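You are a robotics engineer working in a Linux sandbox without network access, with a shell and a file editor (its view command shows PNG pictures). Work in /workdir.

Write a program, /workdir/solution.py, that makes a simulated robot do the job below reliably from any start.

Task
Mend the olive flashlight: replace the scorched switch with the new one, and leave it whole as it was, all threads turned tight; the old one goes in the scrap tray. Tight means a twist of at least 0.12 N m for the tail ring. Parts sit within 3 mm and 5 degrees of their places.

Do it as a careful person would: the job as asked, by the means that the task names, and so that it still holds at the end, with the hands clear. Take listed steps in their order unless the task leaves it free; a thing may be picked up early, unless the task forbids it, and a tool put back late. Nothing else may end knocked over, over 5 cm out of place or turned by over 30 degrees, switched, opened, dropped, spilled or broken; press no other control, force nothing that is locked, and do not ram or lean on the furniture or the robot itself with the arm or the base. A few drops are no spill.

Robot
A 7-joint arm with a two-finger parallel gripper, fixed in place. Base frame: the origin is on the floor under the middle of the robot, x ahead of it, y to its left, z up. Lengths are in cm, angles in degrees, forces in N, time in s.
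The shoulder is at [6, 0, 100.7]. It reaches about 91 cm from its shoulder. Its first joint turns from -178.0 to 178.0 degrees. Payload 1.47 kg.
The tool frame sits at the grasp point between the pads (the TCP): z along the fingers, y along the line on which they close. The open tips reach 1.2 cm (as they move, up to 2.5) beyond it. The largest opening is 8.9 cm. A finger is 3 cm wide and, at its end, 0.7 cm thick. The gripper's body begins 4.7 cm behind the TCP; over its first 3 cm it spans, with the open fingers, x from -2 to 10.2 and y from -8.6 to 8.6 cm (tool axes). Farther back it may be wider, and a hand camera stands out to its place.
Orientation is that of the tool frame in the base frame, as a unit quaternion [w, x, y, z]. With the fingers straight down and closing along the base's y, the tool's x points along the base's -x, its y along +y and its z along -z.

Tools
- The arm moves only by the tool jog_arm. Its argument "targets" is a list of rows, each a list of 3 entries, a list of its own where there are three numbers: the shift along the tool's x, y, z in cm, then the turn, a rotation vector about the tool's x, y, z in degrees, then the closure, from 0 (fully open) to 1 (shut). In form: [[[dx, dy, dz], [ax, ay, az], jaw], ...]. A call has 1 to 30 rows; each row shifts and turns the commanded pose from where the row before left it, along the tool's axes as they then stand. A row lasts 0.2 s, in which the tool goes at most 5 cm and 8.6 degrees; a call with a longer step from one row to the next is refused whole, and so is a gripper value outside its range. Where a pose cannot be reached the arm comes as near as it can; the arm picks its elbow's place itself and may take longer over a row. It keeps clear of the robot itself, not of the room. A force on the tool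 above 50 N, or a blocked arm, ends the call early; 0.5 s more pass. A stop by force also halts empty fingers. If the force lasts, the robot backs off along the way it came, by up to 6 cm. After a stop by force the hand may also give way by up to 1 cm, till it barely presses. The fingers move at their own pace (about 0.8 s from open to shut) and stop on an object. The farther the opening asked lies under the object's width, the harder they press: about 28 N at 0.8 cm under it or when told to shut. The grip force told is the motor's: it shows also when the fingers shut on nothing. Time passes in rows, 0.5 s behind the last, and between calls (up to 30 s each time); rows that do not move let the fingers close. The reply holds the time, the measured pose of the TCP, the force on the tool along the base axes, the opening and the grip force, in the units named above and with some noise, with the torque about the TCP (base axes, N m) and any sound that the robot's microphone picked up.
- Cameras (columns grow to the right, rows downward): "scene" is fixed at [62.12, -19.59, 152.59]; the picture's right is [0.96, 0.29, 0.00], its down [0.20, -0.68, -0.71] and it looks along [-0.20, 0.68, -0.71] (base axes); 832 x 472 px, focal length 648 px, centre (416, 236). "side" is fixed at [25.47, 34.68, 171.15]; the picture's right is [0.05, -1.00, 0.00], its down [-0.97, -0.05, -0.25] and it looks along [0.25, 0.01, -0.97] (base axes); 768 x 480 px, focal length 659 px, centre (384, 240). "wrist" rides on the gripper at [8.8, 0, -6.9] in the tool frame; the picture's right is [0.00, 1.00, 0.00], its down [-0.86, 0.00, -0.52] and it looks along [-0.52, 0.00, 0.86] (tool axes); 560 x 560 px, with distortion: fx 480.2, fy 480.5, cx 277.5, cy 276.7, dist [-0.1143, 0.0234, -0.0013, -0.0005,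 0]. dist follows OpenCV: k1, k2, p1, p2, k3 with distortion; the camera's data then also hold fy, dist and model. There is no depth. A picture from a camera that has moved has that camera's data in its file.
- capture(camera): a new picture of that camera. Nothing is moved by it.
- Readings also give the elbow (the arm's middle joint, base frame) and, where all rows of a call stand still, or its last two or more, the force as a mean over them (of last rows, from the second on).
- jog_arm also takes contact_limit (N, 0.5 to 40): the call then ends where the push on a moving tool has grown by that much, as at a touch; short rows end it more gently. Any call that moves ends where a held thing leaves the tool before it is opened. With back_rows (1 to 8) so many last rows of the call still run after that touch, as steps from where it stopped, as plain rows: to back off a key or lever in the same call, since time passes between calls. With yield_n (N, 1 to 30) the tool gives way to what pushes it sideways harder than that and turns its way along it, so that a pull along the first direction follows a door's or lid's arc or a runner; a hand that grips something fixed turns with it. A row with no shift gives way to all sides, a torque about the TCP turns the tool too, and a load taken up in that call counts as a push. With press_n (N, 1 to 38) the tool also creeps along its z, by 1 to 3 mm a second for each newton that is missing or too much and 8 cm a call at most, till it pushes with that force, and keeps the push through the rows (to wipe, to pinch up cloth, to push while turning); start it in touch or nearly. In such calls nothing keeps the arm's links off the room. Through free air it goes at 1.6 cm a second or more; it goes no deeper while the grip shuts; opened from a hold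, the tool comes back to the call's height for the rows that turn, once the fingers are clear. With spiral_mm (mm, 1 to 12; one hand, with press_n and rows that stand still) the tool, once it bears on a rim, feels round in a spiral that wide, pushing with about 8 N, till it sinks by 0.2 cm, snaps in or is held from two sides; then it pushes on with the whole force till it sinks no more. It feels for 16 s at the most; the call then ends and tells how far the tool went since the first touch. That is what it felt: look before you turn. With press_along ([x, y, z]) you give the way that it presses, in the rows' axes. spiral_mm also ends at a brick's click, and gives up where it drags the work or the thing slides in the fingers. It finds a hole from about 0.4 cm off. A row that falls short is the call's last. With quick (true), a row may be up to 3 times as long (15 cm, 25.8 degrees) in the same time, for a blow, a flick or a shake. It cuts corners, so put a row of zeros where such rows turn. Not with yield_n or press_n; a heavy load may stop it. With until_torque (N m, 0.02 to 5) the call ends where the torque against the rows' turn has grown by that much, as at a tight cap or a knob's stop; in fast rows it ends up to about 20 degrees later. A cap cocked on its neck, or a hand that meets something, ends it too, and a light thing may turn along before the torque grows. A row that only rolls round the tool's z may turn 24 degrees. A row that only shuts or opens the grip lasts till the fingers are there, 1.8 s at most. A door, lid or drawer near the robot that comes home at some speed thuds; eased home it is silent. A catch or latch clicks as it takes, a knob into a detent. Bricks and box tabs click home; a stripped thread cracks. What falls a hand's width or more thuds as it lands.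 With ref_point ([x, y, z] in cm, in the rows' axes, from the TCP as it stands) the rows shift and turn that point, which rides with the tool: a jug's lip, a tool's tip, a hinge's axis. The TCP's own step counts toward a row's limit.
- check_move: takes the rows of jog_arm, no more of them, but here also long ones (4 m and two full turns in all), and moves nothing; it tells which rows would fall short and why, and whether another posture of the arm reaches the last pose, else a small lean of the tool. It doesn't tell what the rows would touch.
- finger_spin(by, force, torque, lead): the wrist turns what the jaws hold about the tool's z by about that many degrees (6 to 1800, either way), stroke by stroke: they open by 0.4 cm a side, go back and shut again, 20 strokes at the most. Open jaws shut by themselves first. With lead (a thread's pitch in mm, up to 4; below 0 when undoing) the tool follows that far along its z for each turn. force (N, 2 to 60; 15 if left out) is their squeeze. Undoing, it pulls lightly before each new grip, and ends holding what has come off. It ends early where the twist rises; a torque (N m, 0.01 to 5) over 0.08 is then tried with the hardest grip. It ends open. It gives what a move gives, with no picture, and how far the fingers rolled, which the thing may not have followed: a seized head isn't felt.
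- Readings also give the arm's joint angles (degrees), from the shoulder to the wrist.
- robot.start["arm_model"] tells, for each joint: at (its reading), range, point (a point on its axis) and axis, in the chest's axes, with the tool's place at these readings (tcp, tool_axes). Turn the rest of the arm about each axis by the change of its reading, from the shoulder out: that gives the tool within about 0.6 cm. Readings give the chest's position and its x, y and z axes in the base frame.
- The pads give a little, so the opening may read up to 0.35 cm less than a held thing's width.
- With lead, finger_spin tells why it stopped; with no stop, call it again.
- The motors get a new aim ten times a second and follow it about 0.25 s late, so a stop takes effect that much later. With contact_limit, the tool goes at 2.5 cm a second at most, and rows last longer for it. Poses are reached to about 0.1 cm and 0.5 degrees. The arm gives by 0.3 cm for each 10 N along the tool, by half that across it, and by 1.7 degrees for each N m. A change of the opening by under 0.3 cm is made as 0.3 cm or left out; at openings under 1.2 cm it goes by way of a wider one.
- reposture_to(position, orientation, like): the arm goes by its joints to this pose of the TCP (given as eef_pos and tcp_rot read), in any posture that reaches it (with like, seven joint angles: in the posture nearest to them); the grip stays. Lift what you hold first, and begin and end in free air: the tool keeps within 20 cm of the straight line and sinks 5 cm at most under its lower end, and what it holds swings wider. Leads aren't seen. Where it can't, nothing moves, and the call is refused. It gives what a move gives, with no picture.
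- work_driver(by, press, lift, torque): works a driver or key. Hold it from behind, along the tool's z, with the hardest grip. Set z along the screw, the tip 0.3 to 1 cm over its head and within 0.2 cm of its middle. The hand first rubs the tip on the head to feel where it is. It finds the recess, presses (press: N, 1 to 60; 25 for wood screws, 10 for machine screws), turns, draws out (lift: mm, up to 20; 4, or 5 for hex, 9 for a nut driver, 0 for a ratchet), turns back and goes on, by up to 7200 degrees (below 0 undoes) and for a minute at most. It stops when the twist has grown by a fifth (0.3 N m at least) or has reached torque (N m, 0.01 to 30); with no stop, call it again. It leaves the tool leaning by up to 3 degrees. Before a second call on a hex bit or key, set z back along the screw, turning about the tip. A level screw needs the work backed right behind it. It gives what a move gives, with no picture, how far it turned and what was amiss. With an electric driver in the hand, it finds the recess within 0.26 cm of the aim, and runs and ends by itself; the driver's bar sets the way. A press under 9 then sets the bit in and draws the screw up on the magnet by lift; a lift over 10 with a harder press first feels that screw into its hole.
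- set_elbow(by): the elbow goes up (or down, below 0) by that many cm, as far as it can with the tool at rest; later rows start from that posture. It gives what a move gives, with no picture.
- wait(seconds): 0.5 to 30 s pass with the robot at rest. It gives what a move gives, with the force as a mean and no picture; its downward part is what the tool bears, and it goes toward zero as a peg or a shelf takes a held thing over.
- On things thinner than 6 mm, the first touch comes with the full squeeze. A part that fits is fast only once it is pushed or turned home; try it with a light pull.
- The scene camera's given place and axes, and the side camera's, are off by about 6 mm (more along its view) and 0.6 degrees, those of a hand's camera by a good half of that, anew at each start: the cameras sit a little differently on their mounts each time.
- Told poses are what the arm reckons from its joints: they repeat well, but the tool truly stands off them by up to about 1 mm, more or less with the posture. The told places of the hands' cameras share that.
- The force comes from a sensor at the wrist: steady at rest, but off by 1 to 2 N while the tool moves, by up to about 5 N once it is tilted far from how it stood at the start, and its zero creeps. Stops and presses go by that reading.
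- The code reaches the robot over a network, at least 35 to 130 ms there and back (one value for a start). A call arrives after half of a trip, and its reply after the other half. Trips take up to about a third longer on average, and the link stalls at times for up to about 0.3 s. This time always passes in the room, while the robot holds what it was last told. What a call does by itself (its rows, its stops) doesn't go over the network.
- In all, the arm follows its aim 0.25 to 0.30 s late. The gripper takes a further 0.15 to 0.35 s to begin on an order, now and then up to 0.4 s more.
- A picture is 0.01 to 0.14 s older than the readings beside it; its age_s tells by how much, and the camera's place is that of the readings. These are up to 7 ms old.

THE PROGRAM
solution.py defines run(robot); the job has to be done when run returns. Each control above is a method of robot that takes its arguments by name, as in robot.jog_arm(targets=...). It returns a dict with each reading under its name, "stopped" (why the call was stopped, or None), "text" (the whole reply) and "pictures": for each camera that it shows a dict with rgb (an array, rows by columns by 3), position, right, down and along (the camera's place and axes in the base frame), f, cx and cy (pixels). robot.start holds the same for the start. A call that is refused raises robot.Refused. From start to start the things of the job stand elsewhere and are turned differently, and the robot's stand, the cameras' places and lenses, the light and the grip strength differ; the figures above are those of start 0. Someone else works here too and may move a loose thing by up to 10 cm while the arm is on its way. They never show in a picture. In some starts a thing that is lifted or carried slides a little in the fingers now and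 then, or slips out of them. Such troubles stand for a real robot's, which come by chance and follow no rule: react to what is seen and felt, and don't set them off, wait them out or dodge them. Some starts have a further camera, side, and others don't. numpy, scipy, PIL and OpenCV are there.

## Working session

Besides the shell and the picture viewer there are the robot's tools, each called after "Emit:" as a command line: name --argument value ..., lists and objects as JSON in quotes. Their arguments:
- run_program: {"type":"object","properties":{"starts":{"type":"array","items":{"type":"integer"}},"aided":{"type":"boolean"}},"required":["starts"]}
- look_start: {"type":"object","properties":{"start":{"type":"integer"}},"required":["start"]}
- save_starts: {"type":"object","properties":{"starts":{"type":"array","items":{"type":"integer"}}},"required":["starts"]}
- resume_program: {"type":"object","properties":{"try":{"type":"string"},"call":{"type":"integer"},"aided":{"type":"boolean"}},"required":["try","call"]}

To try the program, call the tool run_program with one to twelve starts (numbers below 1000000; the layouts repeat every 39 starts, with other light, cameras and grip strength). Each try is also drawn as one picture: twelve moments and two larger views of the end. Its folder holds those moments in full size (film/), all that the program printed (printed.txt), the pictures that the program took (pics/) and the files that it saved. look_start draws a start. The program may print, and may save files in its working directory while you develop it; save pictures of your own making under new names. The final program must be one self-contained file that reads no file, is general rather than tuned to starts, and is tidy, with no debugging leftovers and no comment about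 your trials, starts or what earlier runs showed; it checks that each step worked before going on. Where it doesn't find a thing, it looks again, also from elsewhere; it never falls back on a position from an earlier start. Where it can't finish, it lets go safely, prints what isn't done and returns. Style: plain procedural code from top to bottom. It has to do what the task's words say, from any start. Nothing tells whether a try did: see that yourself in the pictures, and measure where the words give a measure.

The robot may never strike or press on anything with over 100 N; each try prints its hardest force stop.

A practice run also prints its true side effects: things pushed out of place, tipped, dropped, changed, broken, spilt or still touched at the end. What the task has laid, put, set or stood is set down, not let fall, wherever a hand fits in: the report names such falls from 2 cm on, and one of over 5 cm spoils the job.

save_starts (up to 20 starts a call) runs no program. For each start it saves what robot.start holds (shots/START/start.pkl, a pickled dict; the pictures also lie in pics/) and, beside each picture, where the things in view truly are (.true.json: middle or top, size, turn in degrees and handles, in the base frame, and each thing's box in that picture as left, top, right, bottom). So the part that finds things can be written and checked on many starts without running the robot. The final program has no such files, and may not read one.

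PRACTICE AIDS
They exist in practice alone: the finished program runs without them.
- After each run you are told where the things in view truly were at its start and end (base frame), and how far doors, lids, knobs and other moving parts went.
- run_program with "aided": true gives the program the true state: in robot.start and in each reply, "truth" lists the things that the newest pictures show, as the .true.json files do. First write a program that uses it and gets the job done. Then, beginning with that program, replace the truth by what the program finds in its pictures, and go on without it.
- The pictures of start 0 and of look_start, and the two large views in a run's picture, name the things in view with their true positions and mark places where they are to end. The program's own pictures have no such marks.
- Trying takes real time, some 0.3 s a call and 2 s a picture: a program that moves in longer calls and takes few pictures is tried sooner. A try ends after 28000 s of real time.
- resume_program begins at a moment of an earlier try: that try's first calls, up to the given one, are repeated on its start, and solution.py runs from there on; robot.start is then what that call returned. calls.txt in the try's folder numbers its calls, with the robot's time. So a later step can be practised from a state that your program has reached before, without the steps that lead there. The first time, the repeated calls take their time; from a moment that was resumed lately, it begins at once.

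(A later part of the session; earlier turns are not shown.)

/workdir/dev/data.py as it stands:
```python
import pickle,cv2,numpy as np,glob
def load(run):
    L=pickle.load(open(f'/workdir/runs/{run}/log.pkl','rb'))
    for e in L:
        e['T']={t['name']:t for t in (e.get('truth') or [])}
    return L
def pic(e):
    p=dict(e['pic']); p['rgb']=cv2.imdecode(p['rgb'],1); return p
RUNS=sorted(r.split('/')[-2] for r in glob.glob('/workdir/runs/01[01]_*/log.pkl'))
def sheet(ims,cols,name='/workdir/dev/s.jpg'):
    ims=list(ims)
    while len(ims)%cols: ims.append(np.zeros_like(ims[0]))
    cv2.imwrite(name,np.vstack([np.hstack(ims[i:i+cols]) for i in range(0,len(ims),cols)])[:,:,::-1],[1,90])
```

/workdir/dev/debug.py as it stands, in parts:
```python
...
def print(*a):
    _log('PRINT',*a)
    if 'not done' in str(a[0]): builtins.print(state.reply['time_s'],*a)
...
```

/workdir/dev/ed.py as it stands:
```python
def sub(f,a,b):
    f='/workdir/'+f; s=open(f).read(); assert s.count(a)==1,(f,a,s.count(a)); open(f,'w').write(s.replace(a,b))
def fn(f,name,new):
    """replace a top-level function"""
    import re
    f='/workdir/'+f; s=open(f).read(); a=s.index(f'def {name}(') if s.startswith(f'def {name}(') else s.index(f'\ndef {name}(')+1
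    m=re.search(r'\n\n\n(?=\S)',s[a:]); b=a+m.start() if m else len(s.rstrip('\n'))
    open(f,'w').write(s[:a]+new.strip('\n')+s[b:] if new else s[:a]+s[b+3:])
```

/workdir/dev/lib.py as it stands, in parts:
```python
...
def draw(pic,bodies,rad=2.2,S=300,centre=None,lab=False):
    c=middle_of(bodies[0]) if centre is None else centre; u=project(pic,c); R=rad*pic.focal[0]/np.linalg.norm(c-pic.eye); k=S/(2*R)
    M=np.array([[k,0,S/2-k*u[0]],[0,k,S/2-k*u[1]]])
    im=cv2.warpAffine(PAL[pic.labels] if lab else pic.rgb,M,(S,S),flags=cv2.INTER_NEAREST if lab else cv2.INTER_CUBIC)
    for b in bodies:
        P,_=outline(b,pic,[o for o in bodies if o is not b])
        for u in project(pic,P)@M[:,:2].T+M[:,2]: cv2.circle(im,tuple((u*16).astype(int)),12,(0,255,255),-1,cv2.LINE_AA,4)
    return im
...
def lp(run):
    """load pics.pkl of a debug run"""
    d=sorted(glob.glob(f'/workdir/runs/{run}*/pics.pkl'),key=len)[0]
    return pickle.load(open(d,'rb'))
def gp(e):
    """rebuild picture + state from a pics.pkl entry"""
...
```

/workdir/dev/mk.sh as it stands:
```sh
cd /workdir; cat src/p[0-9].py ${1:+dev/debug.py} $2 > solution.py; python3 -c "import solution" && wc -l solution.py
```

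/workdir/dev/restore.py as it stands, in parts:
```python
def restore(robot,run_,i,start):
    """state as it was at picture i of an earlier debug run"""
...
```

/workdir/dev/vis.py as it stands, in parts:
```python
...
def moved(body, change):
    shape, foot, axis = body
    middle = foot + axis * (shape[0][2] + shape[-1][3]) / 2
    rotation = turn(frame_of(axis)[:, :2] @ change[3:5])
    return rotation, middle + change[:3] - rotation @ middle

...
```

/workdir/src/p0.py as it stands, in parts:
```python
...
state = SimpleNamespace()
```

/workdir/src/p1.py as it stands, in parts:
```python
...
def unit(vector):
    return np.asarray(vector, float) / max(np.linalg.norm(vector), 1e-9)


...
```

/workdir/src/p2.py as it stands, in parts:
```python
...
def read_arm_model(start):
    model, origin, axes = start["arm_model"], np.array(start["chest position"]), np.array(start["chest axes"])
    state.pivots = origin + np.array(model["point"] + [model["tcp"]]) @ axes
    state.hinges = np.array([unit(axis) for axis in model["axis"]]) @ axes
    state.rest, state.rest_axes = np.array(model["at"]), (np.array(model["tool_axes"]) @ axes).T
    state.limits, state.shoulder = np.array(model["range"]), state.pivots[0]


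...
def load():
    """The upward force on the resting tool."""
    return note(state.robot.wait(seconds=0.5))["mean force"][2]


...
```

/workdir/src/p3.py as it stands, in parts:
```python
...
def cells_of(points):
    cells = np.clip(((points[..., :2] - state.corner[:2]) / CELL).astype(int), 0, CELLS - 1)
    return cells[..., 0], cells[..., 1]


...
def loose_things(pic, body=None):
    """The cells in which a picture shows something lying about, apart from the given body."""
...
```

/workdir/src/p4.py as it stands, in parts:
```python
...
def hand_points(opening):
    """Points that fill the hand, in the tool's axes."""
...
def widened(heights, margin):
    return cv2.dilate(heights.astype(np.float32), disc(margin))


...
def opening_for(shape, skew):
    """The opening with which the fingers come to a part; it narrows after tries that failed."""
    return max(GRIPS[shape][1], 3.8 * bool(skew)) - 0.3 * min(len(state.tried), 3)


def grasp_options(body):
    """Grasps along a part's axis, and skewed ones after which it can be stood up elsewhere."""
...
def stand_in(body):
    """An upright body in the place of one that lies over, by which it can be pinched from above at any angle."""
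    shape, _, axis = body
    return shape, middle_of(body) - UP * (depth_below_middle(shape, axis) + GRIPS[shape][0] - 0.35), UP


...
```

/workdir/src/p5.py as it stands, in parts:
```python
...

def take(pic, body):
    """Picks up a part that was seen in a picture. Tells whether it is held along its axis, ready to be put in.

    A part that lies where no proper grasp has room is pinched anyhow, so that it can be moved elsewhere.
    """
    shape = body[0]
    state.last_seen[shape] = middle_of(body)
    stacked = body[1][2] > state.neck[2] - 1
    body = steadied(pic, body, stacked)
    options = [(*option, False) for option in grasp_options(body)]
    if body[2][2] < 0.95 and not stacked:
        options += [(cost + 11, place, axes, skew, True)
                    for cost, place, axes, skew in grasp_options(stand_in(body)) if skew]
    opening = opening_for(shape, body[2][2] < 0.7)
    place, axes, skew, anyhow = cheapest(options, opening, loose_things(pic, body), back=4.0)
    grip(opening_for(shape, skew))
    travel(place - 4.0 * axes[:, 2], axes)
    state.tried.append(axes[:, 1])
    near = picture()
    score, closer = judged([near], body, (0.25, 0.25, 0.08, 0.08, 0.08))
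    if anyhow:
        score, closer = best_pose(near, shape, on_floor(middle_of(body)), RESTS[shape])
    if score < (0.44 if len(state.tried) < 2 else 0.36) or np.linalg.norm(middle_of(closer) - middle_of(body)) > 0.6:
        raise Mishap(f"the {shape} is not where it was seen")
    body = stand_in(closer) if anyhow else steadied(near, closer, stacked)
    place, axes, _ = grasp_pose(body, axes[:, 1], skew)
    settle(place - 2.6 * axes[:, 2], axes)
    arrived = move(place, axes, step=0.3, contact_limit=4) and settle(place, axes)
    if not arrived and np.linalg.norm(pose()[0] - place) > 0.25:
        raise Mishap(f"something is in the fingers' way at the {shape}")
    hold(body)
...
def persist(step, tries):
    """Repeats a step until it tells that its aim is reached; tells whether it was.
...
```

```bash
cd /workdir && python3 - <<'E'
import sys; sys.path.insert(0,'dev')
from ed import *
import glob
f=[x for x in glob.glob('src/p*.py') if 'def take(' in open(x).read()][0]
sub(f,'''    if score < (0.44 if len(state.tried) < 2 else 0.36) or np.linalg''','''    needed = 0.44 if len(state.tried) < 2 else 0.36
    if score < needed or np.linalg''')
E
cat > dev/e11.py <<'E'
CASES={242.6:('032_start139',24,139%39),246.5:('031_start131',25,131%39),352.3:('032_start164',35,164%39)}
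def experiment(robot):
    run_,i,lay=CASES[min(CASES,key=lambda t:abs(t-robot.start['time_s']))]
    restore(robot,run_,i,lay); state.last_seen['old switch']=state.neck
    if i==35: state.handled='spacer'; builtins.print(persist(put_together,8))
    else: builtins.print(persist(scrap_old_switch,6))
E
sh dev/mk.sh d "dev/restore.py dev/e11.py"
```

```text
1438 solution.py
```

Emit:
resume_program --try "031_start131" --call 172 --aided true

```text
start 131: the program ran to its end; ended at 312 s after 40 calls; force stops 0; side effects: none; picture: runs/035_start131/film.png
truly, at the start (base frame, cm): new switch middle [57.9, 39.0, 77.1], turned -125.0 degrees; switch boot middle [58.3, 24.4, 90.4], turned -45.0 degrees; tail ring middle [58.3, 24.4, 89.1], turned -45.0 degrees; scrap top [71.9, 18.2, 76.5], turned -23.0 degrees
truly, at the end (base frame, cm): new switch middle [57.9, 39.0, 77.1], turned -125.0 degrees; switch spacer middle [52.4, 36.0, 77.3], turned -29.0 degrees; switch boot middle [47.1, 34.0, 77.4], turned -48.0 degrees; tail ring middle [41.7, 32.7, 77.9], turned 75.0 degrees; scorched switch middle [71.7, 18.0, 77.5], turned -82.0 degrees; scrap top [71.9, 18.2, 76.5], turned -23.0 degrees; alcohol bottle cap middle [82.0, 27.6, 89.4], turned -35.0 degrees; olive flashlight middle [58.3, 24.4, 82.8], turned -44.0 degrees; scrap tray middle [71.9, 18.2, 77.3], turned -23.0 degrees; alcohol bottle middle [82.0, 27.6, 83.0], turned -35.0 degrees; fume fan rotor middle [93.0, 27.2, 86.2], turned to 0.0 degrees (shut 0.0, open 360.0); fume fan switch middle [87.2, 26.7, 77.8], turned to -12.0 degrees (shut -12.0, open 12.0); fume fan middle [93.3, 26.9, 84.5], turned -135.0 degrees; lab beaker middle [82.7, 38.2, 80.8], turned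 -45.0 degrees; repair board middle [46.3, 34.2, 76.8], turned -44.0 degrees; soldering iron cord middle [66.7, 45.6, 76.7]
truly, parts that move: solder station heat dial turns from -120 (shut) to 120 (open) degrees: -120 at the start, -120 to -120 on the way, -120 at the end; fume fan switch turns from -12 (shut) to 12 (open) degrees: -12 at the start, -12 to -12 on the way, -12 at the end; solder station power switch turns from -12 (shut) to 12 (open) degrees: -12 at the start, -12 to -12 on the way, -12 at the end; fume fan rotor turns from 0 (shut) to 360 (open) degrees: 0 at the start, 0 to 0 on the way, 0 at the end
True
```

Emit:
resume_program --try "032_start164" --call 240 --aided true

```text
start 164: the program ran to its end; ended at 724 s after 238 calls; force stops 0; side effects: none; picture: runs/036_start164/film.png
truly, at the start (base frame, cm): new switch middle [63.4, 21.9, 77.1], turned -49.0 degrees; switch boot middle [65.4, 31.5, 90.4], turned -45.0 degrees; tail ring middle [65.4, 31.5, 89.1], turned -45.0 degrees; scrap top [75.3, 16.7, 76.5], turned -58.0 degrees
truly, at the end (base frame, cm): 
truly, parts that move: solder station heat dial turns from -120 (shut) to 120 (open) degrees: -120 at the start, -120 to -120 on the way, -120 at the end; fume fan switch turns from -12 (shut) to 12 (open) degrees: -12 at the start, -12 to -12 on the way, -12 at the end; solder station power switch turns from -12 (shut) to 12 (open) degrees: -12 at the start, -12 to -12 on the way, -12 at the end; top drawer unit drawer slides from 0 (shut) to 455 (open) mm: 0 at the start, 0 to 0 on the way, 0 at the end
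False
```

```bash
cd /workdir && grep "> take\|judged take\|PRINT\|cheapest list .* arr\|hold\|top_of\|> put_in\|settle" runs/036_start164/log.txt | cut -c1-190 | head -70
```

```text
  top_of_stack (new switch,spacer,boot,tail ring) = (pic0,(spacer,[65.57 31.51 88.81],[ 0.01 -0.    1.  ]))
  > take pic1 (boot,[52.71 44.94 76.83],[0.02 0.   1.  ]) t 357.9 call 5
   cheapest list 3.00 arr = ([52.6  45.16 80.2 ],z[-0.13  0.22 -0.97]y[-0.87 -0.5   0.  ],-15,False)
   judged take (0.39,(boot,[52.78 44.87 76.83],[ 0.01 -0.03  1.  ]))
 PRINT the boot is not where it was seen
  top_of_stack (new switch,spacer,boot,tail ring) = (pic3,(spacer,[65.57 31.51 88.83],[ 0. -0.  1.]))
  > take pic4 (boot,[52.75 44.97 76.83],[ 0.03 -0.01  1.  ]) t 380.6 call 20
   cheapest list 2.70 arr = ([52.64 45.18 80.2 ],z[-0.13  0.22 -0.97]y[-0.87 -0.5   0.  ],-15,False)
   judged take (0.41,(boot,[52.81 44.85 76.82],[ 0.02 -0.03  1.  ]))
   settle [53.04 44.44 82.71] z[-0.13  0.22 -0.97]y[-0.87 -0.5   0.  ] = True at [53.09 44.44 82.67] [0.3, 0.0, 0.0]
   settle [52.7  45.02 80.2 ] z[-0.13  0.22 -0.97]y[-0.87 -0.5   0.  ] = True at [52.69 45.   80.25] [0.3, 0.3, -0.2]
   hold (boot,[52.83 44.81 76.83],[ 0. -0.  1.]) = None held (boot,[ 1.11 -0.    3.27],[-0.25  0.   -0.97])
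   cheapest list 2.50 arr = ([53.82 35.62 79.68],z[-0.07 -0.25 -0.97]y[ 0.97 -0.26  0.  ])
 PRINT the boot slipped from the fingers
  top_of_stack (new switch,spacer,boot,tail ring) = (pic7,(spacer,[65.56 31.5  88.82],[0.01 0.   1.  ]))
  > take pic9 (boot,[61.48 54.27 77.62],[ 0.01  0.02 -1.  ]) t 424.5 call 50
   cheapest list 3.80 arr = ([61.45 54.11 79.34],z[ 0.11  0.41 -0.91]y[-0.97  0.26  0.  ],-25,True)
   judged take (0.65,(boot,[61.51 54.34 77.65],[ 0.02  0.03 -1.  ]))
   settle [61.2  53.16 81.71] z[ 0.11  0.41 -0.91]y[-0.97  0.26  0.  ] = True at [61.21 53.19 81.65] [0.3, -0.1, -0.2]
   settle [61.49 54.22 79.35] z[ 0.11  0.41 -0.91]y[-0.97  0.26  0.  ] = True at [61.51 54.15 79.29] [0.4, -0.3, 0.0]
   hold (boot,[61.53 54.39 75.89],[0. 0. 1.]) = None held (boot,[1.3  0.   3.26],[-0.42  0.   -0.91])
   cheapest list 2.93 arr = ([52.03 47.21 80.33],z[-0.3   0.3  -0.91]y[-0.71 -0.71  0.  ])
  top_of_stack (new switch,spacer,boot,tail ring) = (pic12,(spacer,[65.57 31.51 88.82],[0.01 0.   1.  ]))
  > take pic14 (boot,[52.1  47.1  78.22],[-0.01 -0.02 -1.  ]) t 477.7 call 84
   cheapest list 3.80 arr = ([52.06 47.11 79.91],z[-0.24  0.24 -0.94]y[-0.71 -0.71  0.  ],-20,True)
   judged take (0.65,(boot,[52.06 47.25 78.26],[-0.01  0.   -1.  ]))
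   settle [52.64 46.67 82.38] z[-0.24  0.24 -0.94]y[-0.71 -0.71  0.  ] = True at [52.6  46.67 82.34] [0.4, -0.1, -0.3]
   settle [52.01 47.3  79.93] z[-0.24  0.24 -0.94]y[-0.71 -0.71  0.  ] = True at [52.03 47.28 79.93] [0.5, 0.1, -0.2]
   hold (boot,[52.04 47.27 76.5 ],[0. 0. 1.]) = None held (boot,[1.22 0.   3.25],[-0.34 -0.   -0.94])
   cheapest list 2.91 arr = ([53.87 35.8  79.71],z[-0.09 -0.33 -0.94]y[ 0.97 -0.26  0.  ])
  top_of_stack (new switch,spacer,boot,tail ring) = (pic17,(spacer,[65.56 31.52 88.8 ],[0.   0.01 1.  ]))
  > take pic19 (boot,[54.02 35.8  77.62],[ 0.02 -0.01 -1.  ]) t 530.7 call 117
   cheapest list 3.80 arr = ([53.88 35.2  79.16],z[-0.02 -0.08 -1.  ]y[ 0.97 -0.26  0.  ],-5,True)
   judged take (0.74,(boot,[53.97 35.82 77.63],[ 0.01 -0.01 -1.  ]))
   settle [53.88 35.44 81.78] z[-0.02 -0.08 -1.  ]y[ 0.97 -0.26  0.  ] = True at [53.92 35.43 81.84] [-0.1, 0.4, -0.2]
   settle [53.82 35.22 79.19] z[-0.02 -0.08 -1.  ]y[ 0.97 -0.26  0.  ] = True at [53.81 35.26 79.21] [0.4, 0.1, -0.2]
   hold (boot,[53.98 35.82 75.9 ],[0. 0. 1.]) = None held (boot,[ 0.84 -0.    3.3 ],[-0.08  0.   -1.  ])
   cheapest list 2.91 arr = ([49.48 43.   80.19],z[-0.06  0.06 -1.  ]y[-0.71 -0.71  0.  ])
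  top_of_stack (new switch,spacer,boot,tail ring) = (pic22,(spacer,[65.57 31.5  88.83],[0. 0. 1.]))
  > take pic24 (boot,[49.89 42.63 78.22],[-0.01 -0.02 -1.  ]) t 585.2 call 151
   cheapest list 3.80 arr = ([49.85 42.64 79.9 ],z[-0.3   0.17 -0.94]y[-0.5  -0.87  0.  ],-20,True)
   judged take (0.62,(boot,[49.85 42.71 78.25],[-0.01  0.   -1.  ]))
   settle [50.56 42.3  82.37] z[-0.3   0.17 -0.94]y[-0.5  -0.87  0.  ] = True at [50.53 42.23 82.39] [0.0, 0.3, -0.1]
   settle [49.79 42.74 79.93] z[-0.3   0.17 -0.94]y[-0.5  -0.87  0.  ] = True at [49.78 42.77 79.91] [0.1, 0.0, -0.3]
   hold (boot,[49.82 42.72 76.5 ],[0. 0. 1.]) = None held (boot,[1.23 0.   3.26],[-0.34  0.   -0.94])
   cheapest list 2.93 arr = ([53.87 35.82 79.71],z[-0.09 -0.33 -0.94]y[ 0.97 -0.26  0.  ])
  top_of_stack (new switch,spacer,boot,tail ring) = (pic27,(spacer,[65.57 31.52 88.8 ],[0. 0. 1.]))
  > take pic29 (boot,[54.03 35.93 77.62],[ 0.02 -0.   -1.  ]) t 635.0 call 183
   cheapest list 3.80 arr = ([53.88 35.33 79.16],z[-0.02 -0.08 -1.  ]y[ 0.97 -0.26  0.  ],-5,True)
   judged take (0.72,(boot,[53.98 35.95 77.63],[ 0.01 -0.01 -1.  ]))
   settle [53.88 35.57 81.77] z[-0.02 -0.08 -1.  ]y[ 0.97 -0.26  0.  ] = True at [53.9  35.58 81.79] [0.4, 0.6, -0.4]
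   settle [53.83 35.35 79.18] z[-0.02 -0.08 -1.  ]y[ 0.97 -0.26  0.  ] = True at [53.8  35.35 79.17] [-0.1, 0.4, -0.4]
   hold (boot,[53.99 35.95 75.9 ],[0. 0. 1.]) = None held (boot,[ 0.85 -0.    3.31],[-0.08  0.   -1.  ])
   cheapest list 2.93 arr = ([49.48 43.01 80.2 ],z[-0.06  0.06 -1.  ]y[-0.71 -0.71  0.  ])
  top_of_stack (new switch,spacer,boot,tail ring) = (pic32,(spacer,[65.59 31.49 88.82],[0. 0. 1.]))
  > take pic34 (boot,[49.91 42.58 78.22],[-0.01 -0.01 -1.  ]) t 684.8 call 214
   cheapest list 3.80 arr = ([49.87 42.59 79.91],z[-0.3   0.17 -0.94]y[-0.5  -0.87  0.  ],-20,True)
   judged take (0.62,(boot,[49.88 42.62 78.25],[-0.02  0.   -1.  ]))
   settle [50.59 42.21 82.37] z[-0.3   0.17 -0.94]y[-0.5  -0.87  0.  ] = True at [50.64 42.24 82.42] [0.2, 0.7, -0.3]
   settle [49.82 42.66 79.92] z[-0.3   0.17 -0.94]y[-0.5  -0.87  0.  ] = True at [49.87 42.72 79.91] [0.5, 0.6, -0.5]
   hold (boot,[49.85 42.64 76.49],[0. 0. 1.]) = None held (boot,[1.2  0.   3.25],[-0.34 -0.   -0.94])
   cheapest list 2.86 arr = ([53.88 35.85 79.7 ],z[-0.09 -0.33 -0.94]y[ 0.97 -0.26  0.  ])
```

```bash
cd /workdir && grep -n -B14 -A3 "slipped" runs/036_start164/log.txt | cut -c1-260; grep -n "" runs/036_start164/calls.txt | sed -n 268,282p
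```

```text
28-   cheapest list 2.70 arr = ([52.64 45.18 80.2 ],z[-0.13  0.22 -0.97]y[-0.87 -0.5   0.  ],-15,False)
29-   pic5 wrist [53.15 44.29 84.05] op 3.53 |h boot [52.6, 44.9, 77.4] 0 |l ring [54.5, 41.8, 77.9] 0
30-   judged take (0.41,(boot,[52.81 44.85 76.82],[ 0.02 -0.03  1.  ]))
31-   steadied pic5 (boot,[52.81 44.85 76.82],[ 0.02 -0.03  1.  ]) False = (boot,[52.83 44.81 76.83],[ 0. -0.  1.])
32-   settle [53.04 44.44 82.71] z[-0.13  0.22 -0.97]y[-0.87 -0.5   0.  ] = True at [53.09 44.44 82.67] [0.3, 0.0, 0.0]
33-   settle [52.7  45.02 80.2 ] z[-0.13  0.22 -0.97]y[-0.87 -0.5   0.  ] = True at [52.69 45.   80.25] [0.3, 0.3, -0.2]
34-   hold (boot,[52.83 44.81 76.83],[ 0. -0.  1.]) = None held (boot,[ 1.11 -0.    3.27],[-0.25  0.   -0.97])
35-  > park t 402.4 call 34
36-   cheapest list 0.85 = ([54.63 45.85 96.53],z[ 0.  0. -1.]y[-0.64 -0.77  0.  ])
37-   pic6 wrist [54.62 45.9  96.54] op 1.2 |h boot [55.2, 45.4, 93.8] 15 |l ring [54.5, 41.8, 77.9] 0
38-   free_spots pic6 = ((-15.59,[53.88 35.85 76.23]),(-14.93,[57.88 47.35 76.83]),(-14.70,[49.88 41.85 76.83]),(-12.14,[51.88 47.35 76.83]))
39-   cheapest list 2.50 arr = ([53.82 35.62 79.68],z[-0.07 -0.25 -0.97]y[ 0.97 -0.26  0.  ])
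40-   STOP reposture_to 408.7 [54.78, 44.48, 96.47] the held thing left the tool; the commanded pose is now the measured one None [0.09, 0.08, 0.01]
41-   SOUND 408.7 heard: thud
42: PRINT the boot slipped from the fingers
43- > free_hand t 408.7 call 39
44- > put_together t 412.7 call 41
45-  pic7 wrist [65.53 31.5  96.47] op 3.55
268:268 393.6 s jog_arm
269:269 396.1 s jog_arm
270:270 396.9 s jog_arm
271:271 397.8 s jog_arm
272:272 398.7 s jog_arm
273:273 400.9 s jog_arm
274:274 402.4 s jog_arm
275:275 404.3 s jog_arm
276:276 405.5 s reposture_to
277:277 406.6 s wait
278:278 406.7 s capture
279:279 408.7 s reposture_to
280:280 410.1 s jog_arm
281:281 412.7 s wait
282:282 413.9 s reposture_to
```

```bash
cd /workdir && cat > dev/t42.py <<'E'
from lib import *
E=lp('036_start164'); e=E[6]; p=gp(e)
sh,f,a=e['held']; pl,ax=e['pose']; b=(sh,pl+ax@f,ax@a)
cv2.imwrite('/workdir/dev/s.jpg',np.hstack([p.rgb,draw(p,[b],S=560,rad=2.6)])[...,::-1])
E
cd dev; python3 t42.py; cd ..; grep -h "op 1\.[0-9]" runs/03[02]_start*/log.txt | grep -o "op [0-9.]*" | sort | uniq -c | head -30
```

```text
      2 op 1.15
      1 op 1.18
      2 op 1.19
     10 op 1.2
      1 op 1.21
      2 op 1.23
      6 op 1.24
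      3 op 1.25
      4 op 1.26
      4 op 1.27
      2 op 1.28
      5 op 1.36
      3 op 1.37
      3 op 1.39
     18 op 1.4
      9 op 1.41
      2 op 1.63
```

View /workdir/dev/s.jpg

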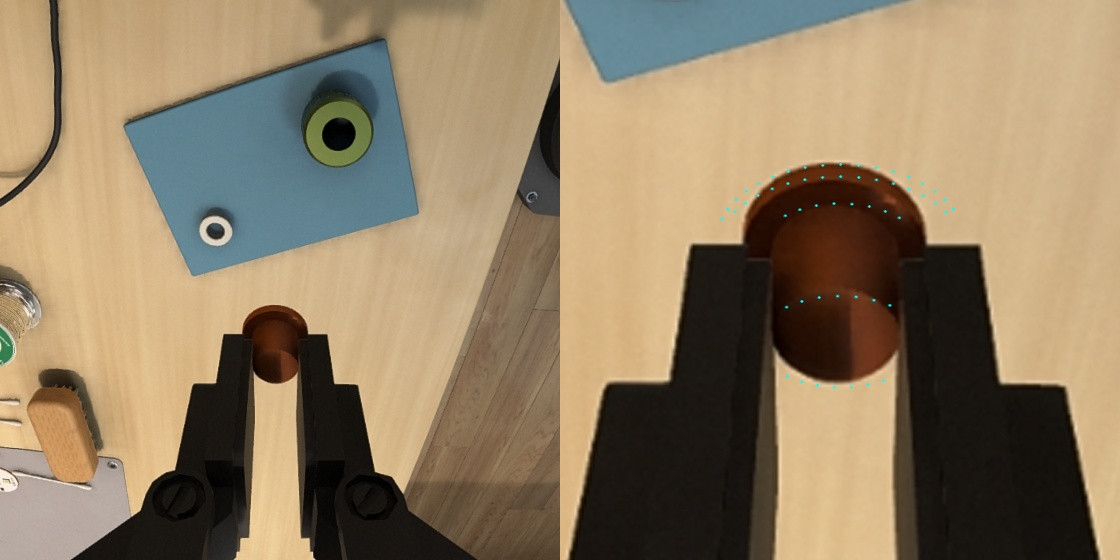

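```bash
cd /workdir && python3 - <<'E'
import sys; sys.path.insert(0,'dev')
from ed import *
import glob
f=[x for x in glob.glob('src/p*.py') if 'def take(' in open(x).read()][0]
sub(f,'''        options += [(cost + 11, place, axes, skew, True)
''','''        options += [(cost + (11 if len(state.tried) > 1 else 99), place, axes, skew, True)
''')
sub(f,'''    A part that lies where no proper grasp has room is pinched anyhow, so that it can be moved elsewhere.''','''    Where no proper grasp has room, or two have failed, a part that lies over may be pinched anyhow, to be moved.''')
E
sh dev/mk.sh d "dev/restore.py dev/e11.py"
```

```text
1438 solution.py
```

Emit:
resume_program --try "031_start131" --call 172 --aided true

```text
start 131: the program ran to its end; ended at 399 s after 96 calls; force stops 0; side effects: ts old was dropped, not set down; picture: runs/037_start131/film.png
truly, at the start (base frame, cm): new switch middle [57.9, 39.0, 77.1], turned -125.0 degrees; switch boot middle [58.3, 24.4, 90.4], turned -45.0 degrees; tail ring middle [58.3, 24.4, 89.1], turned -45.0 degrees; scrap top [71.9, 18.2, 76.5], turned -23.0 degrees
truly, at the end (base frame, cm): new switch middle [57.9, 39.0, 77.1], turned -125.0 degrees; switch spacer middle [52.4, 36.0, 77.3], turned -29.0 degrees; switch boot middle [47.1, 34.0, 77.4], turned -48.0 degrees; tail ring middle [41.7, 32.7, 77.9], turned 75.0 degrees; scorched switch middle [67.9, 18.0, 77.5], turned -86.0 degrees; scrap top [72.0, 18.3, 76.5], turned -23.0 degrees; alcohol bottle cap middle [82.0, 27.6, 89.4], turned -35.0 degrees; olive flashlight middle [58.3, 24.4, 82.8], turned -44.0 degrees; scrap tray middle [72.0, 18.3, 77.3], turned -23.0 degrees; alcohol bottle middle [82.0, 27.6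, 83.0], turned -35.0 degrees; fume fan switch middle [87.2, 26.7, 77.8], turned to -12.0 degrees (shut -12.0, open 12.0); fume fan rotor middle [93.0, 27.2, 86.2], turned to 0.0 degrees (shut 0.0, open 360.0); fume fan middle [93.3, 26.9, 84.5], turned -135.0 degrees; lab beaker middle [82.7, 38.2, 80.8], turned -45.0 degrees; repair board middle [46.3, 34.2, 76.8], turned -44.0 degrees; soldering iron cord middle [66.7, 45.6, 76.7]
truly, parts that move: solder station heat dial turns from -120 (shut) to 120 (open) degrees: -120 at the start, -120 to -120 on the way, -120 at the end; fume fan switch turns from -12 (shut) to 12 (open) degrees: -12 at the start, -12 to -12 on the way, -12 at the end; solder station power switch turns from -12 (shut) to 12 (open) degrees: -12 at the start, -12 to -12 on the way, -12 at the end; fume fan rotor turns from 0 (shut) to 360 (open) degrees: 0 at the start, 0 to 0 on the way, 0 at the end
False
```

Emit:
resume_program --try "032_start164" --call 240 --aided true

```text
start 164: the program ran to its end; ended at 641 s after 133 calls; force stops 0; side effects: none; picture: runs/038_start164/film.png
truly, at the start (base frame, cm): new switch middle [63.4, 21.9, 77.1], turned -49.0 degrees; switch boot middle [65.4, 31.5, 90.4], turned -45.0 degrees; tail ring middle [65.4, 31.5, 89.1], turned -45.0 degrees; scrap top [75.3, 16.7, 76.5], turned -58.0 degrees
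truly, at the end (base frame, cm): new switch middle [65.4, 31.5, 88.9], turned -47.0 degrees; switch spacer middle [65.4, 31.5, 89.3], turned -176.0 degrees; switch boot middle [65.4, 31.5, 90.4], turned -32.0 degrees; tail ring middle [65.4, 31.5, 89.1], turned 22.0 degrees; scorched switch middle [75.8, 16.8, 77.5], turned -59.0 degrees; scrap top [75.3, 16.7, 76.5], turned -58.0 degrees; olive flashlight middle [65.4, 31.5, 82.8], turned -44.0 degrees; alcohol bottle cap middle [89.1, 34.7, 89.4], turned -35.0 degrees; scrap tray middle [75.3, 16.7, 77.3], turned -58.0 degrees; repair board middle [54.4, 46.0, 76.8], turned -22.0 degrees; alcohol bottle middle [89.1, 34.7, 83.0], turned -35.0 degrees; soldering iron cord middle [73.7, 52.6, 76.7]; lab beaker middle [89.8, 45.3, 80.8], turned -45.0 degrees; solder station heat dial middle [84.1, 54.4, 79.5], turned to -120.0 degrees (shut -120.0, open 120.0); fume fan switch middle [94.2, 33.8, 77.8], turned to -12.0 degrees (shut -12.0, open 12.0); solder station power switch middle [87.1, 52.6, 79.4], turned to -12.0 degrees (shut -12.0, open 12.0)
truly, parts that move: solder station heat dial turns from -120 (shut) to 120 (open) degrees: -120 at the start, -120 to -120 on the way, -120 at the end; fume fan switch turns from -12 (shut) to 12 (open) degrees: -12 at the start, -12 to -12 on the way, -12 at the end; solder station power switch turns from -12 (shut) to 12 (open) degrees: -12 at the start, -12 to -12 on the way, -12 at the end
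True
```

Emit:
resume_program --try "032_start139" --call 164 --aided true

```text
start 139: the program ran to its end; ended at 317 s after 42 calls; force stops 0; side effects: none; picture: runs/039_start139/film.png
truly, at the start (base frame, cm): new switch middle [37.3, 55.7, 77.1], turned -129.0 degrees; switch boot middle [58.3, 38.6, 90.4], turned -45.0 degrees; tail ring middle [58.3, 38.6, 89.1], turned -45.0 degrees; scrap top [70.8, 31.3, 76.5], turned -64.0 degrees; repair board middle [47.6, 46.8, 76.8], turned -44.0 degrees
truly, at the end (base frame, cm): new switch middle [37.3, 55.7, 77.1], turned -129.0 degrees; switch spacer middle [46.1, 40.3, 77.3], turned -96.0 degrees; switch boot middle [41.7, 44.7, 77.4], turned -28.0 degrees; tail ring middle [46.5, 45.8, 77.9], turned 59.0 degrees; scorched switch middle [71.2, 31.1, 77.4], turned 156.0 degrees; scrap top [70.9, 31.3, 76.5], turned -64.0 degrees; olive flashlight middle [58.3, 38.6, 82.8], turned -44.0 degrees; scrap tray middle [70.9, 31.3, 77.3], turned -64.0 degrees; alcohol bottle cap middle [82.0, 41.8, 89.4], turned -35.0 degrees; alcohol bottle middle [82.0, 41.8, 83.0], turned -35.0 degrees; fume fan middle [93.3, 41.0, 84.5], turned -135.0 degrees; lab beaker middle [82.7, 52.4, 80.8], turned -45.0 degrees; repair board middle [47.6, 46.8, 76.8], turned -44.0 degrees; soldering iron cord middle [66.7, 59.7, 76.7]; solder station power switch middle [80.0, 59.7, 79.4], turned to -12.0 degrees (shut -12.0, open 12.0); solder station heat dial middle [77.1, 61.4, 79.5], turned to -120.0 degrees (shut -120.0, open 120.0)
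truly, parts that move: solder station heat dial turns from -120 (shut) to 120 (open) degrees: -120 at the start, -120 to -120 on the way, -120 at the end; solder station power switch turns from -12 (shut) to 12 (open) degrees: -12 at the start, -12 to -12 on the way, -12 at the end; fume fan switch turns from -12 (shut) to 12 (open) degrees: -12 at the start, -12 to -12 on the way, -12 at the end
True
```

```bash
cd /workdir && python3 - <<'E'
import sys; sys.path.insert(0,'dev')
from ed import *
import glob
f=[x for x in glob.glob('src/p*.py') if 'def take(' in open(x).read()][0]
sub(f,'''        options += [(cost + (11 if len(state.tried) > 1 else 99), place, axes, skew, True)
''','''        extra = 3 + min((option[0] for option in options), default=0)
        options += [(cost + extra, place, axes, skew, True)
''')
sub(f,'''    Where no proper grasp has room, or two have failed, a part that lies over may be pinched anyhow, to be moved.''','''    A part that lies over where proper grasps have no room is pinched anyhow, so that it can be moved elsewhere.''')
E
sh dev/mk.sh d "dev/restore.py dev/e11.py"
```

```text
1439 solution.py
```

Emit:
resume_program --try "031_start131" --call 172 --aided true

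```text
start 131: the program ran to its end; ended at 405 s after 99 calls; force stops 0; side effects: ts old was dropped, not set down; picture: runs/040_start131/film.png
truly, at the start (base frame, cm): new switch middle [57.9, 39.0, 77.1], turned -125.0 degrees; switch boot middle [58.3, 24.4, 90.4], turned -45.0 degrees; tail ring middle [58.3, 24.4, 89.1], turned -45.0 degrees; scrap top [71.9, 18.2, 76.5], turned -23.0 degrees
truly, at the end (base frame, cm): new switch middle [57.9, 39.0, 77.1], turned -125.0 degrees; switch spacer middle [52.4, 36.0, 77.3], turned -29.0 degrees; switch boot middle [47.1, 34.0, 77.4], turned -48.0 degrees; tail ring middle [41.7, 32.7, 77.9], turned 75.0 degrees; scorched switch middle [68.1, 18.0, 77.5], turned -86.0 degrees; scrap top [72.2, 18.3, 76.5], turned -23.0 degrees; alcohol bottle cap middle [82.0, 27.6, 89.4], turned -35.0 degrees; olive flashlight middle [58.3, 24.4, 82.8], turned -44.0 degrees; scrap tray middle [72.2, 18.3, 77.3], turned -23.0 degrees; alcohol bottle middle [82.0, 27.6, 83.0], turned -35.0 degrees; fume fan switch middle [87.2, 26.7, 77.8], turned to -12.0 degrees (shut -12.0, open 12.0); fume fan rotor middle [93.0, 27.2, 86.2], turned to 0.0 degrees (shut 0.0, open 360.0); fume fan middle [93.3, 26.9, 84.5], turned -135.0 degrees; lab beaker middle [82.7, 38.2, 80.8], turned -45.0 degrees; repair board middle [46.3, 34.2, 76.8], turned -44.0 degrees; soldering iron cord middle [66.7, 45.6, 76.7]
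truly, parts that move: solder station heat dial turns from -120 (shut) to 120 (open) degrees: -120 at the start, -120 to -120 on the way, -120 at the end; fume fan switch turns from -12 (shut) to 12 (open) degrees: -12 at the start, -12 to -12 on the way, -12 at the end; solder station power switch turns from -12 (shut) to 12 (open) degrees: -12 at the start, -12 to -12 on the way, -12 at the end; fume fan rotor turns from 0 (shut) to 360 (open) degrees: 0 at the start, 0 to 0 on the way, 0 at the end
False
```

```bash
cd /workdir && grep "> take\|cheapest list .* arr\|PRINT\|judged take" runs/040_start131/log.txt | cut -c1-170; cat > dev/t43.py <<'E'
from lib import *
E=lp('040_start131'); 
i=[k for k,e in enumerate(E) if e['pose'][0][2]<86][0]-1
p=gp(E[i]); state.reply={'joint angles':[0]*7}; state.tried=[]
st=pickle.load(open('/workdir/shots/14/start.pkl','rb')); read_arm_model(st); state.wrist_eye=np.array([8.8,0,-6.9])
body=('old switch',np.array([68.45,17.8,76.69]),unit([-0.55,-0.04,0.84]))
loose=loose_things(p,body)
heights=np.maximum(state.heights,np.where(loose,state.floor+2.2,0)); maps=[widened(heights,m) for m in (0.25,0.75,1.5,3)]
for name,opts in (('proper',grasp_options(body)),('any',[o for o in grasp_options(stand_in(body)) if o[3]])):
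    R=[]
    for cost,place,axes,skew in opts:
        hand=hand_points(opening_for('old switch',skew)); pts=place+np.concatenate([hand,hand-(0,0,4)])@axes.T; c=cells_of(pts)
        d=np.array([(l[c]-pts[:,2]).max() for l in maps]); R.append((cost+np.clip(d,0,1.5)@(12,2,1,.5),cost,d,place,axes[:,1],skew))
    print(name,min(r[1] for r in R))
    for r in sorted(R,key=lambda r:r[0])[:6]: print(*r)
E
cd dev; python3 t43.py
```

```text
  > take pic3 (old switch,[68.43 17.82 76.68],[-0.53 -0.02  0.85]) t 268.6 call 12
   cheapest list 2.80 arr = ([68.26 17.58 79.52],z[ 0.15 -0.09 -0.98]y[-0.5  -0.87  0.  ],10,True)
   judged take (0.70,(old switch,[68.41 17.76 76.69],[-0.54 -0.04  0.84]))
 PRINT something is in the fingers' way at the old switch
  > take pic5 (old switch,[68.51 17.64 76.68],[-0.53 -0.02  0.85]) t 293.5 call 28
   cheapest list 2.50 arr = ([68.12 17.02 79.47],z[ 0.02 -0.08 -1.  ]y[-0.97 -0.26  0.  ],5,True)
   judged take (0.72,(old switch,[68.5  17.74 76.69],[-0.54 -0.04  0.84]))
 PRINT something is in the fingers' way at the old switch
  > take pic7 (old switch,[68.54 17.69 76.67],[-0.53 -0.02  0.85]) t 315.9 call 44
   cheapest list 2.20 arr = ([67.45 17.83 79.59],z[-0.03 -0.15 -0.99]y[ 0.25 -0.96  0.14],-35,False)
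   judged take (0.66,(old switch,[68.57 17.77 76.68],[-0.55 -0.04  0.84]))
 PRINT something is in the fingers' way at the old switch
  > take pic9 (old switch,[68.7  17.9  76.67],[-0.53 -0.03  0.85]) t 338.2 call 58
   cheapest list 1.90 arr = ([68.46 18.41 79.47],z[ 0.04  0.08 -1.  ]y[ 0.87 -0.5   0.  ],5,True)
   judged take (0.66,(old switch,[68.65 17.87 76.69],[-0.55 -0.04  0.84]))
 PRINT something is in the fingers' way at the old switch
  > take pic11 (old switch,[68.76 17.98 76.68],[-0.54 -0.03  0.84]) t 361.1 call 74
   cheapest list 1.90 arr = ([67.65 18.08 79.57],z[-0.02 -0.15 -0.99]y[ 0.28 -0.95  0.14],-35,False)
   judged take (0.66,(old switch,[68.73 17.91 76.7 ],[-0.55 -0.03  0.83]))
 PRINT something is in the fingers' way at the old switch
  > take pic13 (old switch,[67.78 17.63 78.35],[ 0.57 -0.02 -0.82]) t 385.3 call 90
   cheapest list 2.90 arr = ([68.91 17.12 79.76],z[ 0.02  0.15 -0.99]y[0.25 0.96 0.15],-145,False)
   judged take (0.24,(old switch,[67.89 17.61 78.36],[ 0.57 -0.02 -0.82]))
 PRINT the old switch is not where it was seen
proper 0.9985364249652178
24.248536424965216 0.9985364249652178 [6.44 7.56 7.56 7.56] [66.47 17.66 79.71] [ 0.07 -1.   -0.  ] 0
24.248536424965216 0.998536424965218 [6.66 7.78 7.78 8.73] [66.47 17.66 79.71] [-0.07  1.    0.  ] 0
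25.13032436305056 1.880324363050557 [6.54 6.54 8.04 8.82] [66.35 17.65 79.9 ] [ 0.29 -0.95  0.14] 0
25.13032436305056 1.8803243630505573 [ 5.65  5.83  9.38 10.67] [66.35 17.65 79.9 ] [0.15 0.98 0.14] 0
25.13032436305056 1.8803243630505568 [6.54 6.54 8.25 8.82] [66.35 17.65 79.9 ] [-0.29  0.95 -0.14] 0
25.13032436305056 1.8803243630505568 [4.31 5.43 6.56 6.93] [66.35 17.65 79.9 ] [-0.15 -0.98 -0.14] 0
any 8.149999999999997
21.717448595175128 9.44328358810371 [0.63 1.21 1.78 1.78] [68.47 17.6  79.67] [0.26 0.97 0.  ] 35
21.717448595175128 9.44328358810371 [0.63 1.21 1.78 1.78] [68.47 17.6  79.67] [-0.26 -0.97  0.  ] -35
22.302734007330272 9.44328358810371 [0.63 1.78 1.78 1.78] [68.41 17.45 79.67] [0.5  0.87 0.  ] 35
22.302734007330272 9.443283588103709 [0.63 1.78 1.78 1.78] [68.41 17.45 79.67] [-0.5  -0.87  0.  ] -35
22.715573786457973 9.677710007516245 [0.71 1.14 1.78 1.78] [68.69 17.54 79.64] [0.26 0.97 0.  ] 40
23.381502207028383 9.207179676972467 [0.78 1.28 1.78 1.78] [68.26 17.66 79.68] [0.26 0.97 0.  ] 30
```

Emit:
resume_program --try "032_start164" --call 240 --aided true

```text
start 164: the program ran to its end; ended at 620 s after 130 calls; force stops 0; side effects: none; picture: runs/041_start164/film.png
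truly, at the start (base frame, cm): new switch middle [63.4, 21.9, 77.1], turned -49.0 degrees; switch boot middle [65.4, 31.5, 90.4], turned -45.0 degrees; tail ring middle [65.4, 31.5, 89.1], turned -45.0 degrees; scrap top [75.3, 16.7, 76.5], turned -58.0 degrees
truly, at the end (base frame, cm): new switch middle [65.4, 31.5, 88.9], turned -42.0 degrees; switch spacer middle [65.4, 31.5, 89.3], turned -171.0 degrees; switch boot middle [65.4, 31.6, 90.4], turned -31.0 degrees; tail ring middle [65.4, 31.5, 89.1], turned 174.0 degrees; scorched switch middle [75.8, 16.8, 77.5], turned -59.0 degrees; scrap top [75.3, 16.7, 76.5], turned -58.0 degrees; olive flashlight middle [65.4, 31.5, 82.8], turned -44.0 degrees; alcohol bottle cap middle [89.1, 34.7, 89.4], turned -35.0 degrees; scrap tray middle [75.3, 16.7, 77.3], turned -58.0 degrees; repair board middle [54.4, 46.0, 76.8], turned -22.0 degrees; alcohol bottle middle [89.1, 34.7, 83.0], turned -35.0 degrees; soldering iron cord middle [73.7, 52.6, 76.7]; lab beaker middle [89.8, 45.3, 80.8], turned -45.0 degrees; solder station heat dial middle [84.1, 54.4, 79.5], turned to -120.0 degrees (shut -120.0, open 120.0); fume fan switch middle [94.2, 33.8, 77.8], turned to -12.0 degrees (shut -12.0, open 12.0); solder station power switch middle [87.1, 52.6, 79.4], turned to -12.0 degrees (shut -12.0, open 12.0)
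truly, parts that move: solder station heat dial turns from -120 (shut) to 120 (open) degrees: -120 at the start, -120 to -120 on the way, -120 at the end; fume fan switch turns from -12 (shut) to 12 (open) degrees: -12 at the start, -12 to -12 on the way, -12 at the end; solder station power switch turns from -12 (shut) to 12 (open) degrees: -12 at the start, -12 to -12 on the way, -12 at the end
True
```

Emit:
resume_program --try "032_start139" --call 164 --aided true

```text
start 139: the program ran to its end; ended at 318 s after 44 calls; force stops 0; side effects: none; picture: runs/042_start139/film.png
truly, at the start (base frame, cm): new switch middle [37.3, 55.7, 77.1], turned -129.0 degrees; switch boot middle [58.3, 38.6, 90.4], turned -45.0 degrees; tail ring middle [58.3, 38.6, 89.1], turned -45.0 degrees; scrap top [70.8, 31.3, 76.5], turned -64.0 degrees; repair board middle [47.6, 46.8, 76.8], turned -44.0 degrees
truly, at the end (base frame, cm): new switch middle [37.3, 55.7, 77.1], turned -129.0 degrees; switch spacer middle [46.1, 40.3, 77.3], turned -96.0 degrees; switch boot middle [41.7, 44.7, 77.4], turned -28.0 degrees; tail ring middle [46.5, 45.8, 77.9], turned 59.0 degrees; scorched switch middle [71.0, 31.0, 77.4], turned 158.0 degrees; scrap top [70.8, 31.3, 76.5], turned -64.0 degrees; olive flashlight middle [58.3, 38.6, 82.8], turned -44.0 degrees; scrap tray middle [70.8, 31.3, 77.3], turned -64.0 degrees; alcohol bottle cap middle [82.0, 41.8, 89.4], turned -35.0 degrees; alcohol bottle middle [82.0, 41.8, 83.0], turned -35.0 degrees; fume fan middle [93.3, 41.0, 84.5], turned -135.0 degrees; lab beaker middle [82.7, 52.4, 80.8], turned -45.0 degrees; repair board middle [47.6, 46.8, 76.8], turned -44.0 degrees; soldering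 iron cord middle [66.7, 59.7, 76.7]; solder station power switch middle [80.0, 59.7, 79.4], turned to -12.0 degrees (shut -12.0, open 12.0); solder station heat dial middle [77.1, 61.4, 79.5], turned to -120.0 degrees (shut -120.0, open 120.0)
truly, parts that move: solder station heat dial turns from -120 (shut) to 120 (open) degrees: -120 at the start, -120 to -120 on the way, -120 at the end; solder station power switch turns from -12 (shut) to 12 (open) degrees: -12 at the start, -12 to -12 on the way, -12 at the end; fume fan switch turns from -12 (shut) to 12 (open) degrees: -12 at the start, -12 to -12 on the way, -12 at the end
True
```

```bash
cd /workdir && diff -r src_bak_031 src; sh dev/mk.sh d dev/chaos.py
```

```text
diff -r src_bak_031/p4.py src/p4.py
32c32
<         cost += 3 * sum(abs(axes[:, 1] @ side) > 0.8 for side in state.tried)
---
>         cost += sum(3 * (abs(axes[:, 1] @ side) > 0.8) + 2 * (axes[:, 1] @ side > 0.8) for side in state.tried)
91a92,97
> def stand_in(body):
>     """An upright body in the place of one that lies over, by which it can be pinched from above at any angle."""
>     shape, _, axis = body
>     return shape, middle_of(body) - UP * (depth_below_middle(shape, axis) + GRIPS[shape][0] - 0.35), UP
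> 
> 
265a272,284
> def look_closer(pic, body, roll_by):
>     """A second picture of a part, with its score and body there.
> 
>     Seen along its axis a part looks alike either way up, so where the pictures disagree, both together decide.
>     """
>     near = look_at(on_floor(middle_of(body)), 0, roll_by)
>     score, closer = find_part(near, body[0])
>     if closer and closer[2] @ body[2] < 0.7 and np.linalg.norm(middle_of(closer) - middle_of(body)) < 1:
>         both = [without_flashlight(pic), without_flashlight(near)]
>         _, closer = best_of(judged(both, guess, (0.3, 0.3, 0.12, 0.12, 0.12)) for guess in (body, closer))
>     return near, score, closer
> 
> 
280c299
<             doubtful = score < 0.62
---
>             doubtful = score < 0.62 or body[2][2] < 0.95
282,283c301
<                 pic = look_at(on_floor(middle_of(body)), 0, 70 * doubtful)
<                 score, body = find_part(pic, shape)
---
>                 pic, score, body = look_closer(pic, body, 70 * doubtful)
diff -r src_bak_031/p5.py src/p5.py
38c38,41
<     """Picks up a part that was seen in a picture. Tells whether it is held along its axis, ready to be put in."""
---
>     """Picks up a part that was seen in a picture. Tells whether it is held along its axis, ready to be put in.
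> 
>     A part that lies over where proper grasps have no room is pinched anyhow, so that it can be moved elsewhere.
>     """
42a46,50
>     options = [(*option, False) for option in grasp_options(body)]
>     if body[2][2] < 0.95 and not stacked:
>         extra = 3 + min((option[0] for option in options), default=0)
>         options += [(cost + extra, place, axes, skew, True)
>                     for cost, place, axes, skew in grasp_options(stand_in(body)) if skew]
44c52
<     _, axes, skew = cheapest(grasp_options(body), opening, loose_things(pic, body), back=4.0)
---
>     place, axes, skew, anyhow = cheapest(options, opening, loose_things(pic, body), back=4.0)
46c54
<     travel(grasp_pose(body, axes[:, 1], skew)[0] - 4.0 * axes[:, 2], axes)
---
>     travel(place - 4.0 * axes[:, 2], axes)
50c58,61
<     if score < 0.44 or np.linalg.norm(middle_of(closer) - middle_of(body)) > 0.6:
---
>     if anyhow:
>         score, closer = best_pose(near, shape, on_floor(middle_of(body)), RESTS[shape])
>     needed = 0.44 if len(state.tried) < 2 else 0.36
>     if score < needed or np.linalg.norm(middle_of(closer) - middle_of(body)) > 0.6:
52c63
<     body = steadied(near, closer, stacked)
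---
>     body = stand_in(closer) if anyhow else steadied(near, closer, stacked)
80c91
<     if not move(place + 1.0 * UP, step=0.3, contact_limit=3) or feel(place - 0.8 * UP, 2):
---
>     if not move(place + 1.0 * UP, step=0.3, contact_limit=3) or feel(place - 1.5 * UP, 2):
1431 solution.py
```

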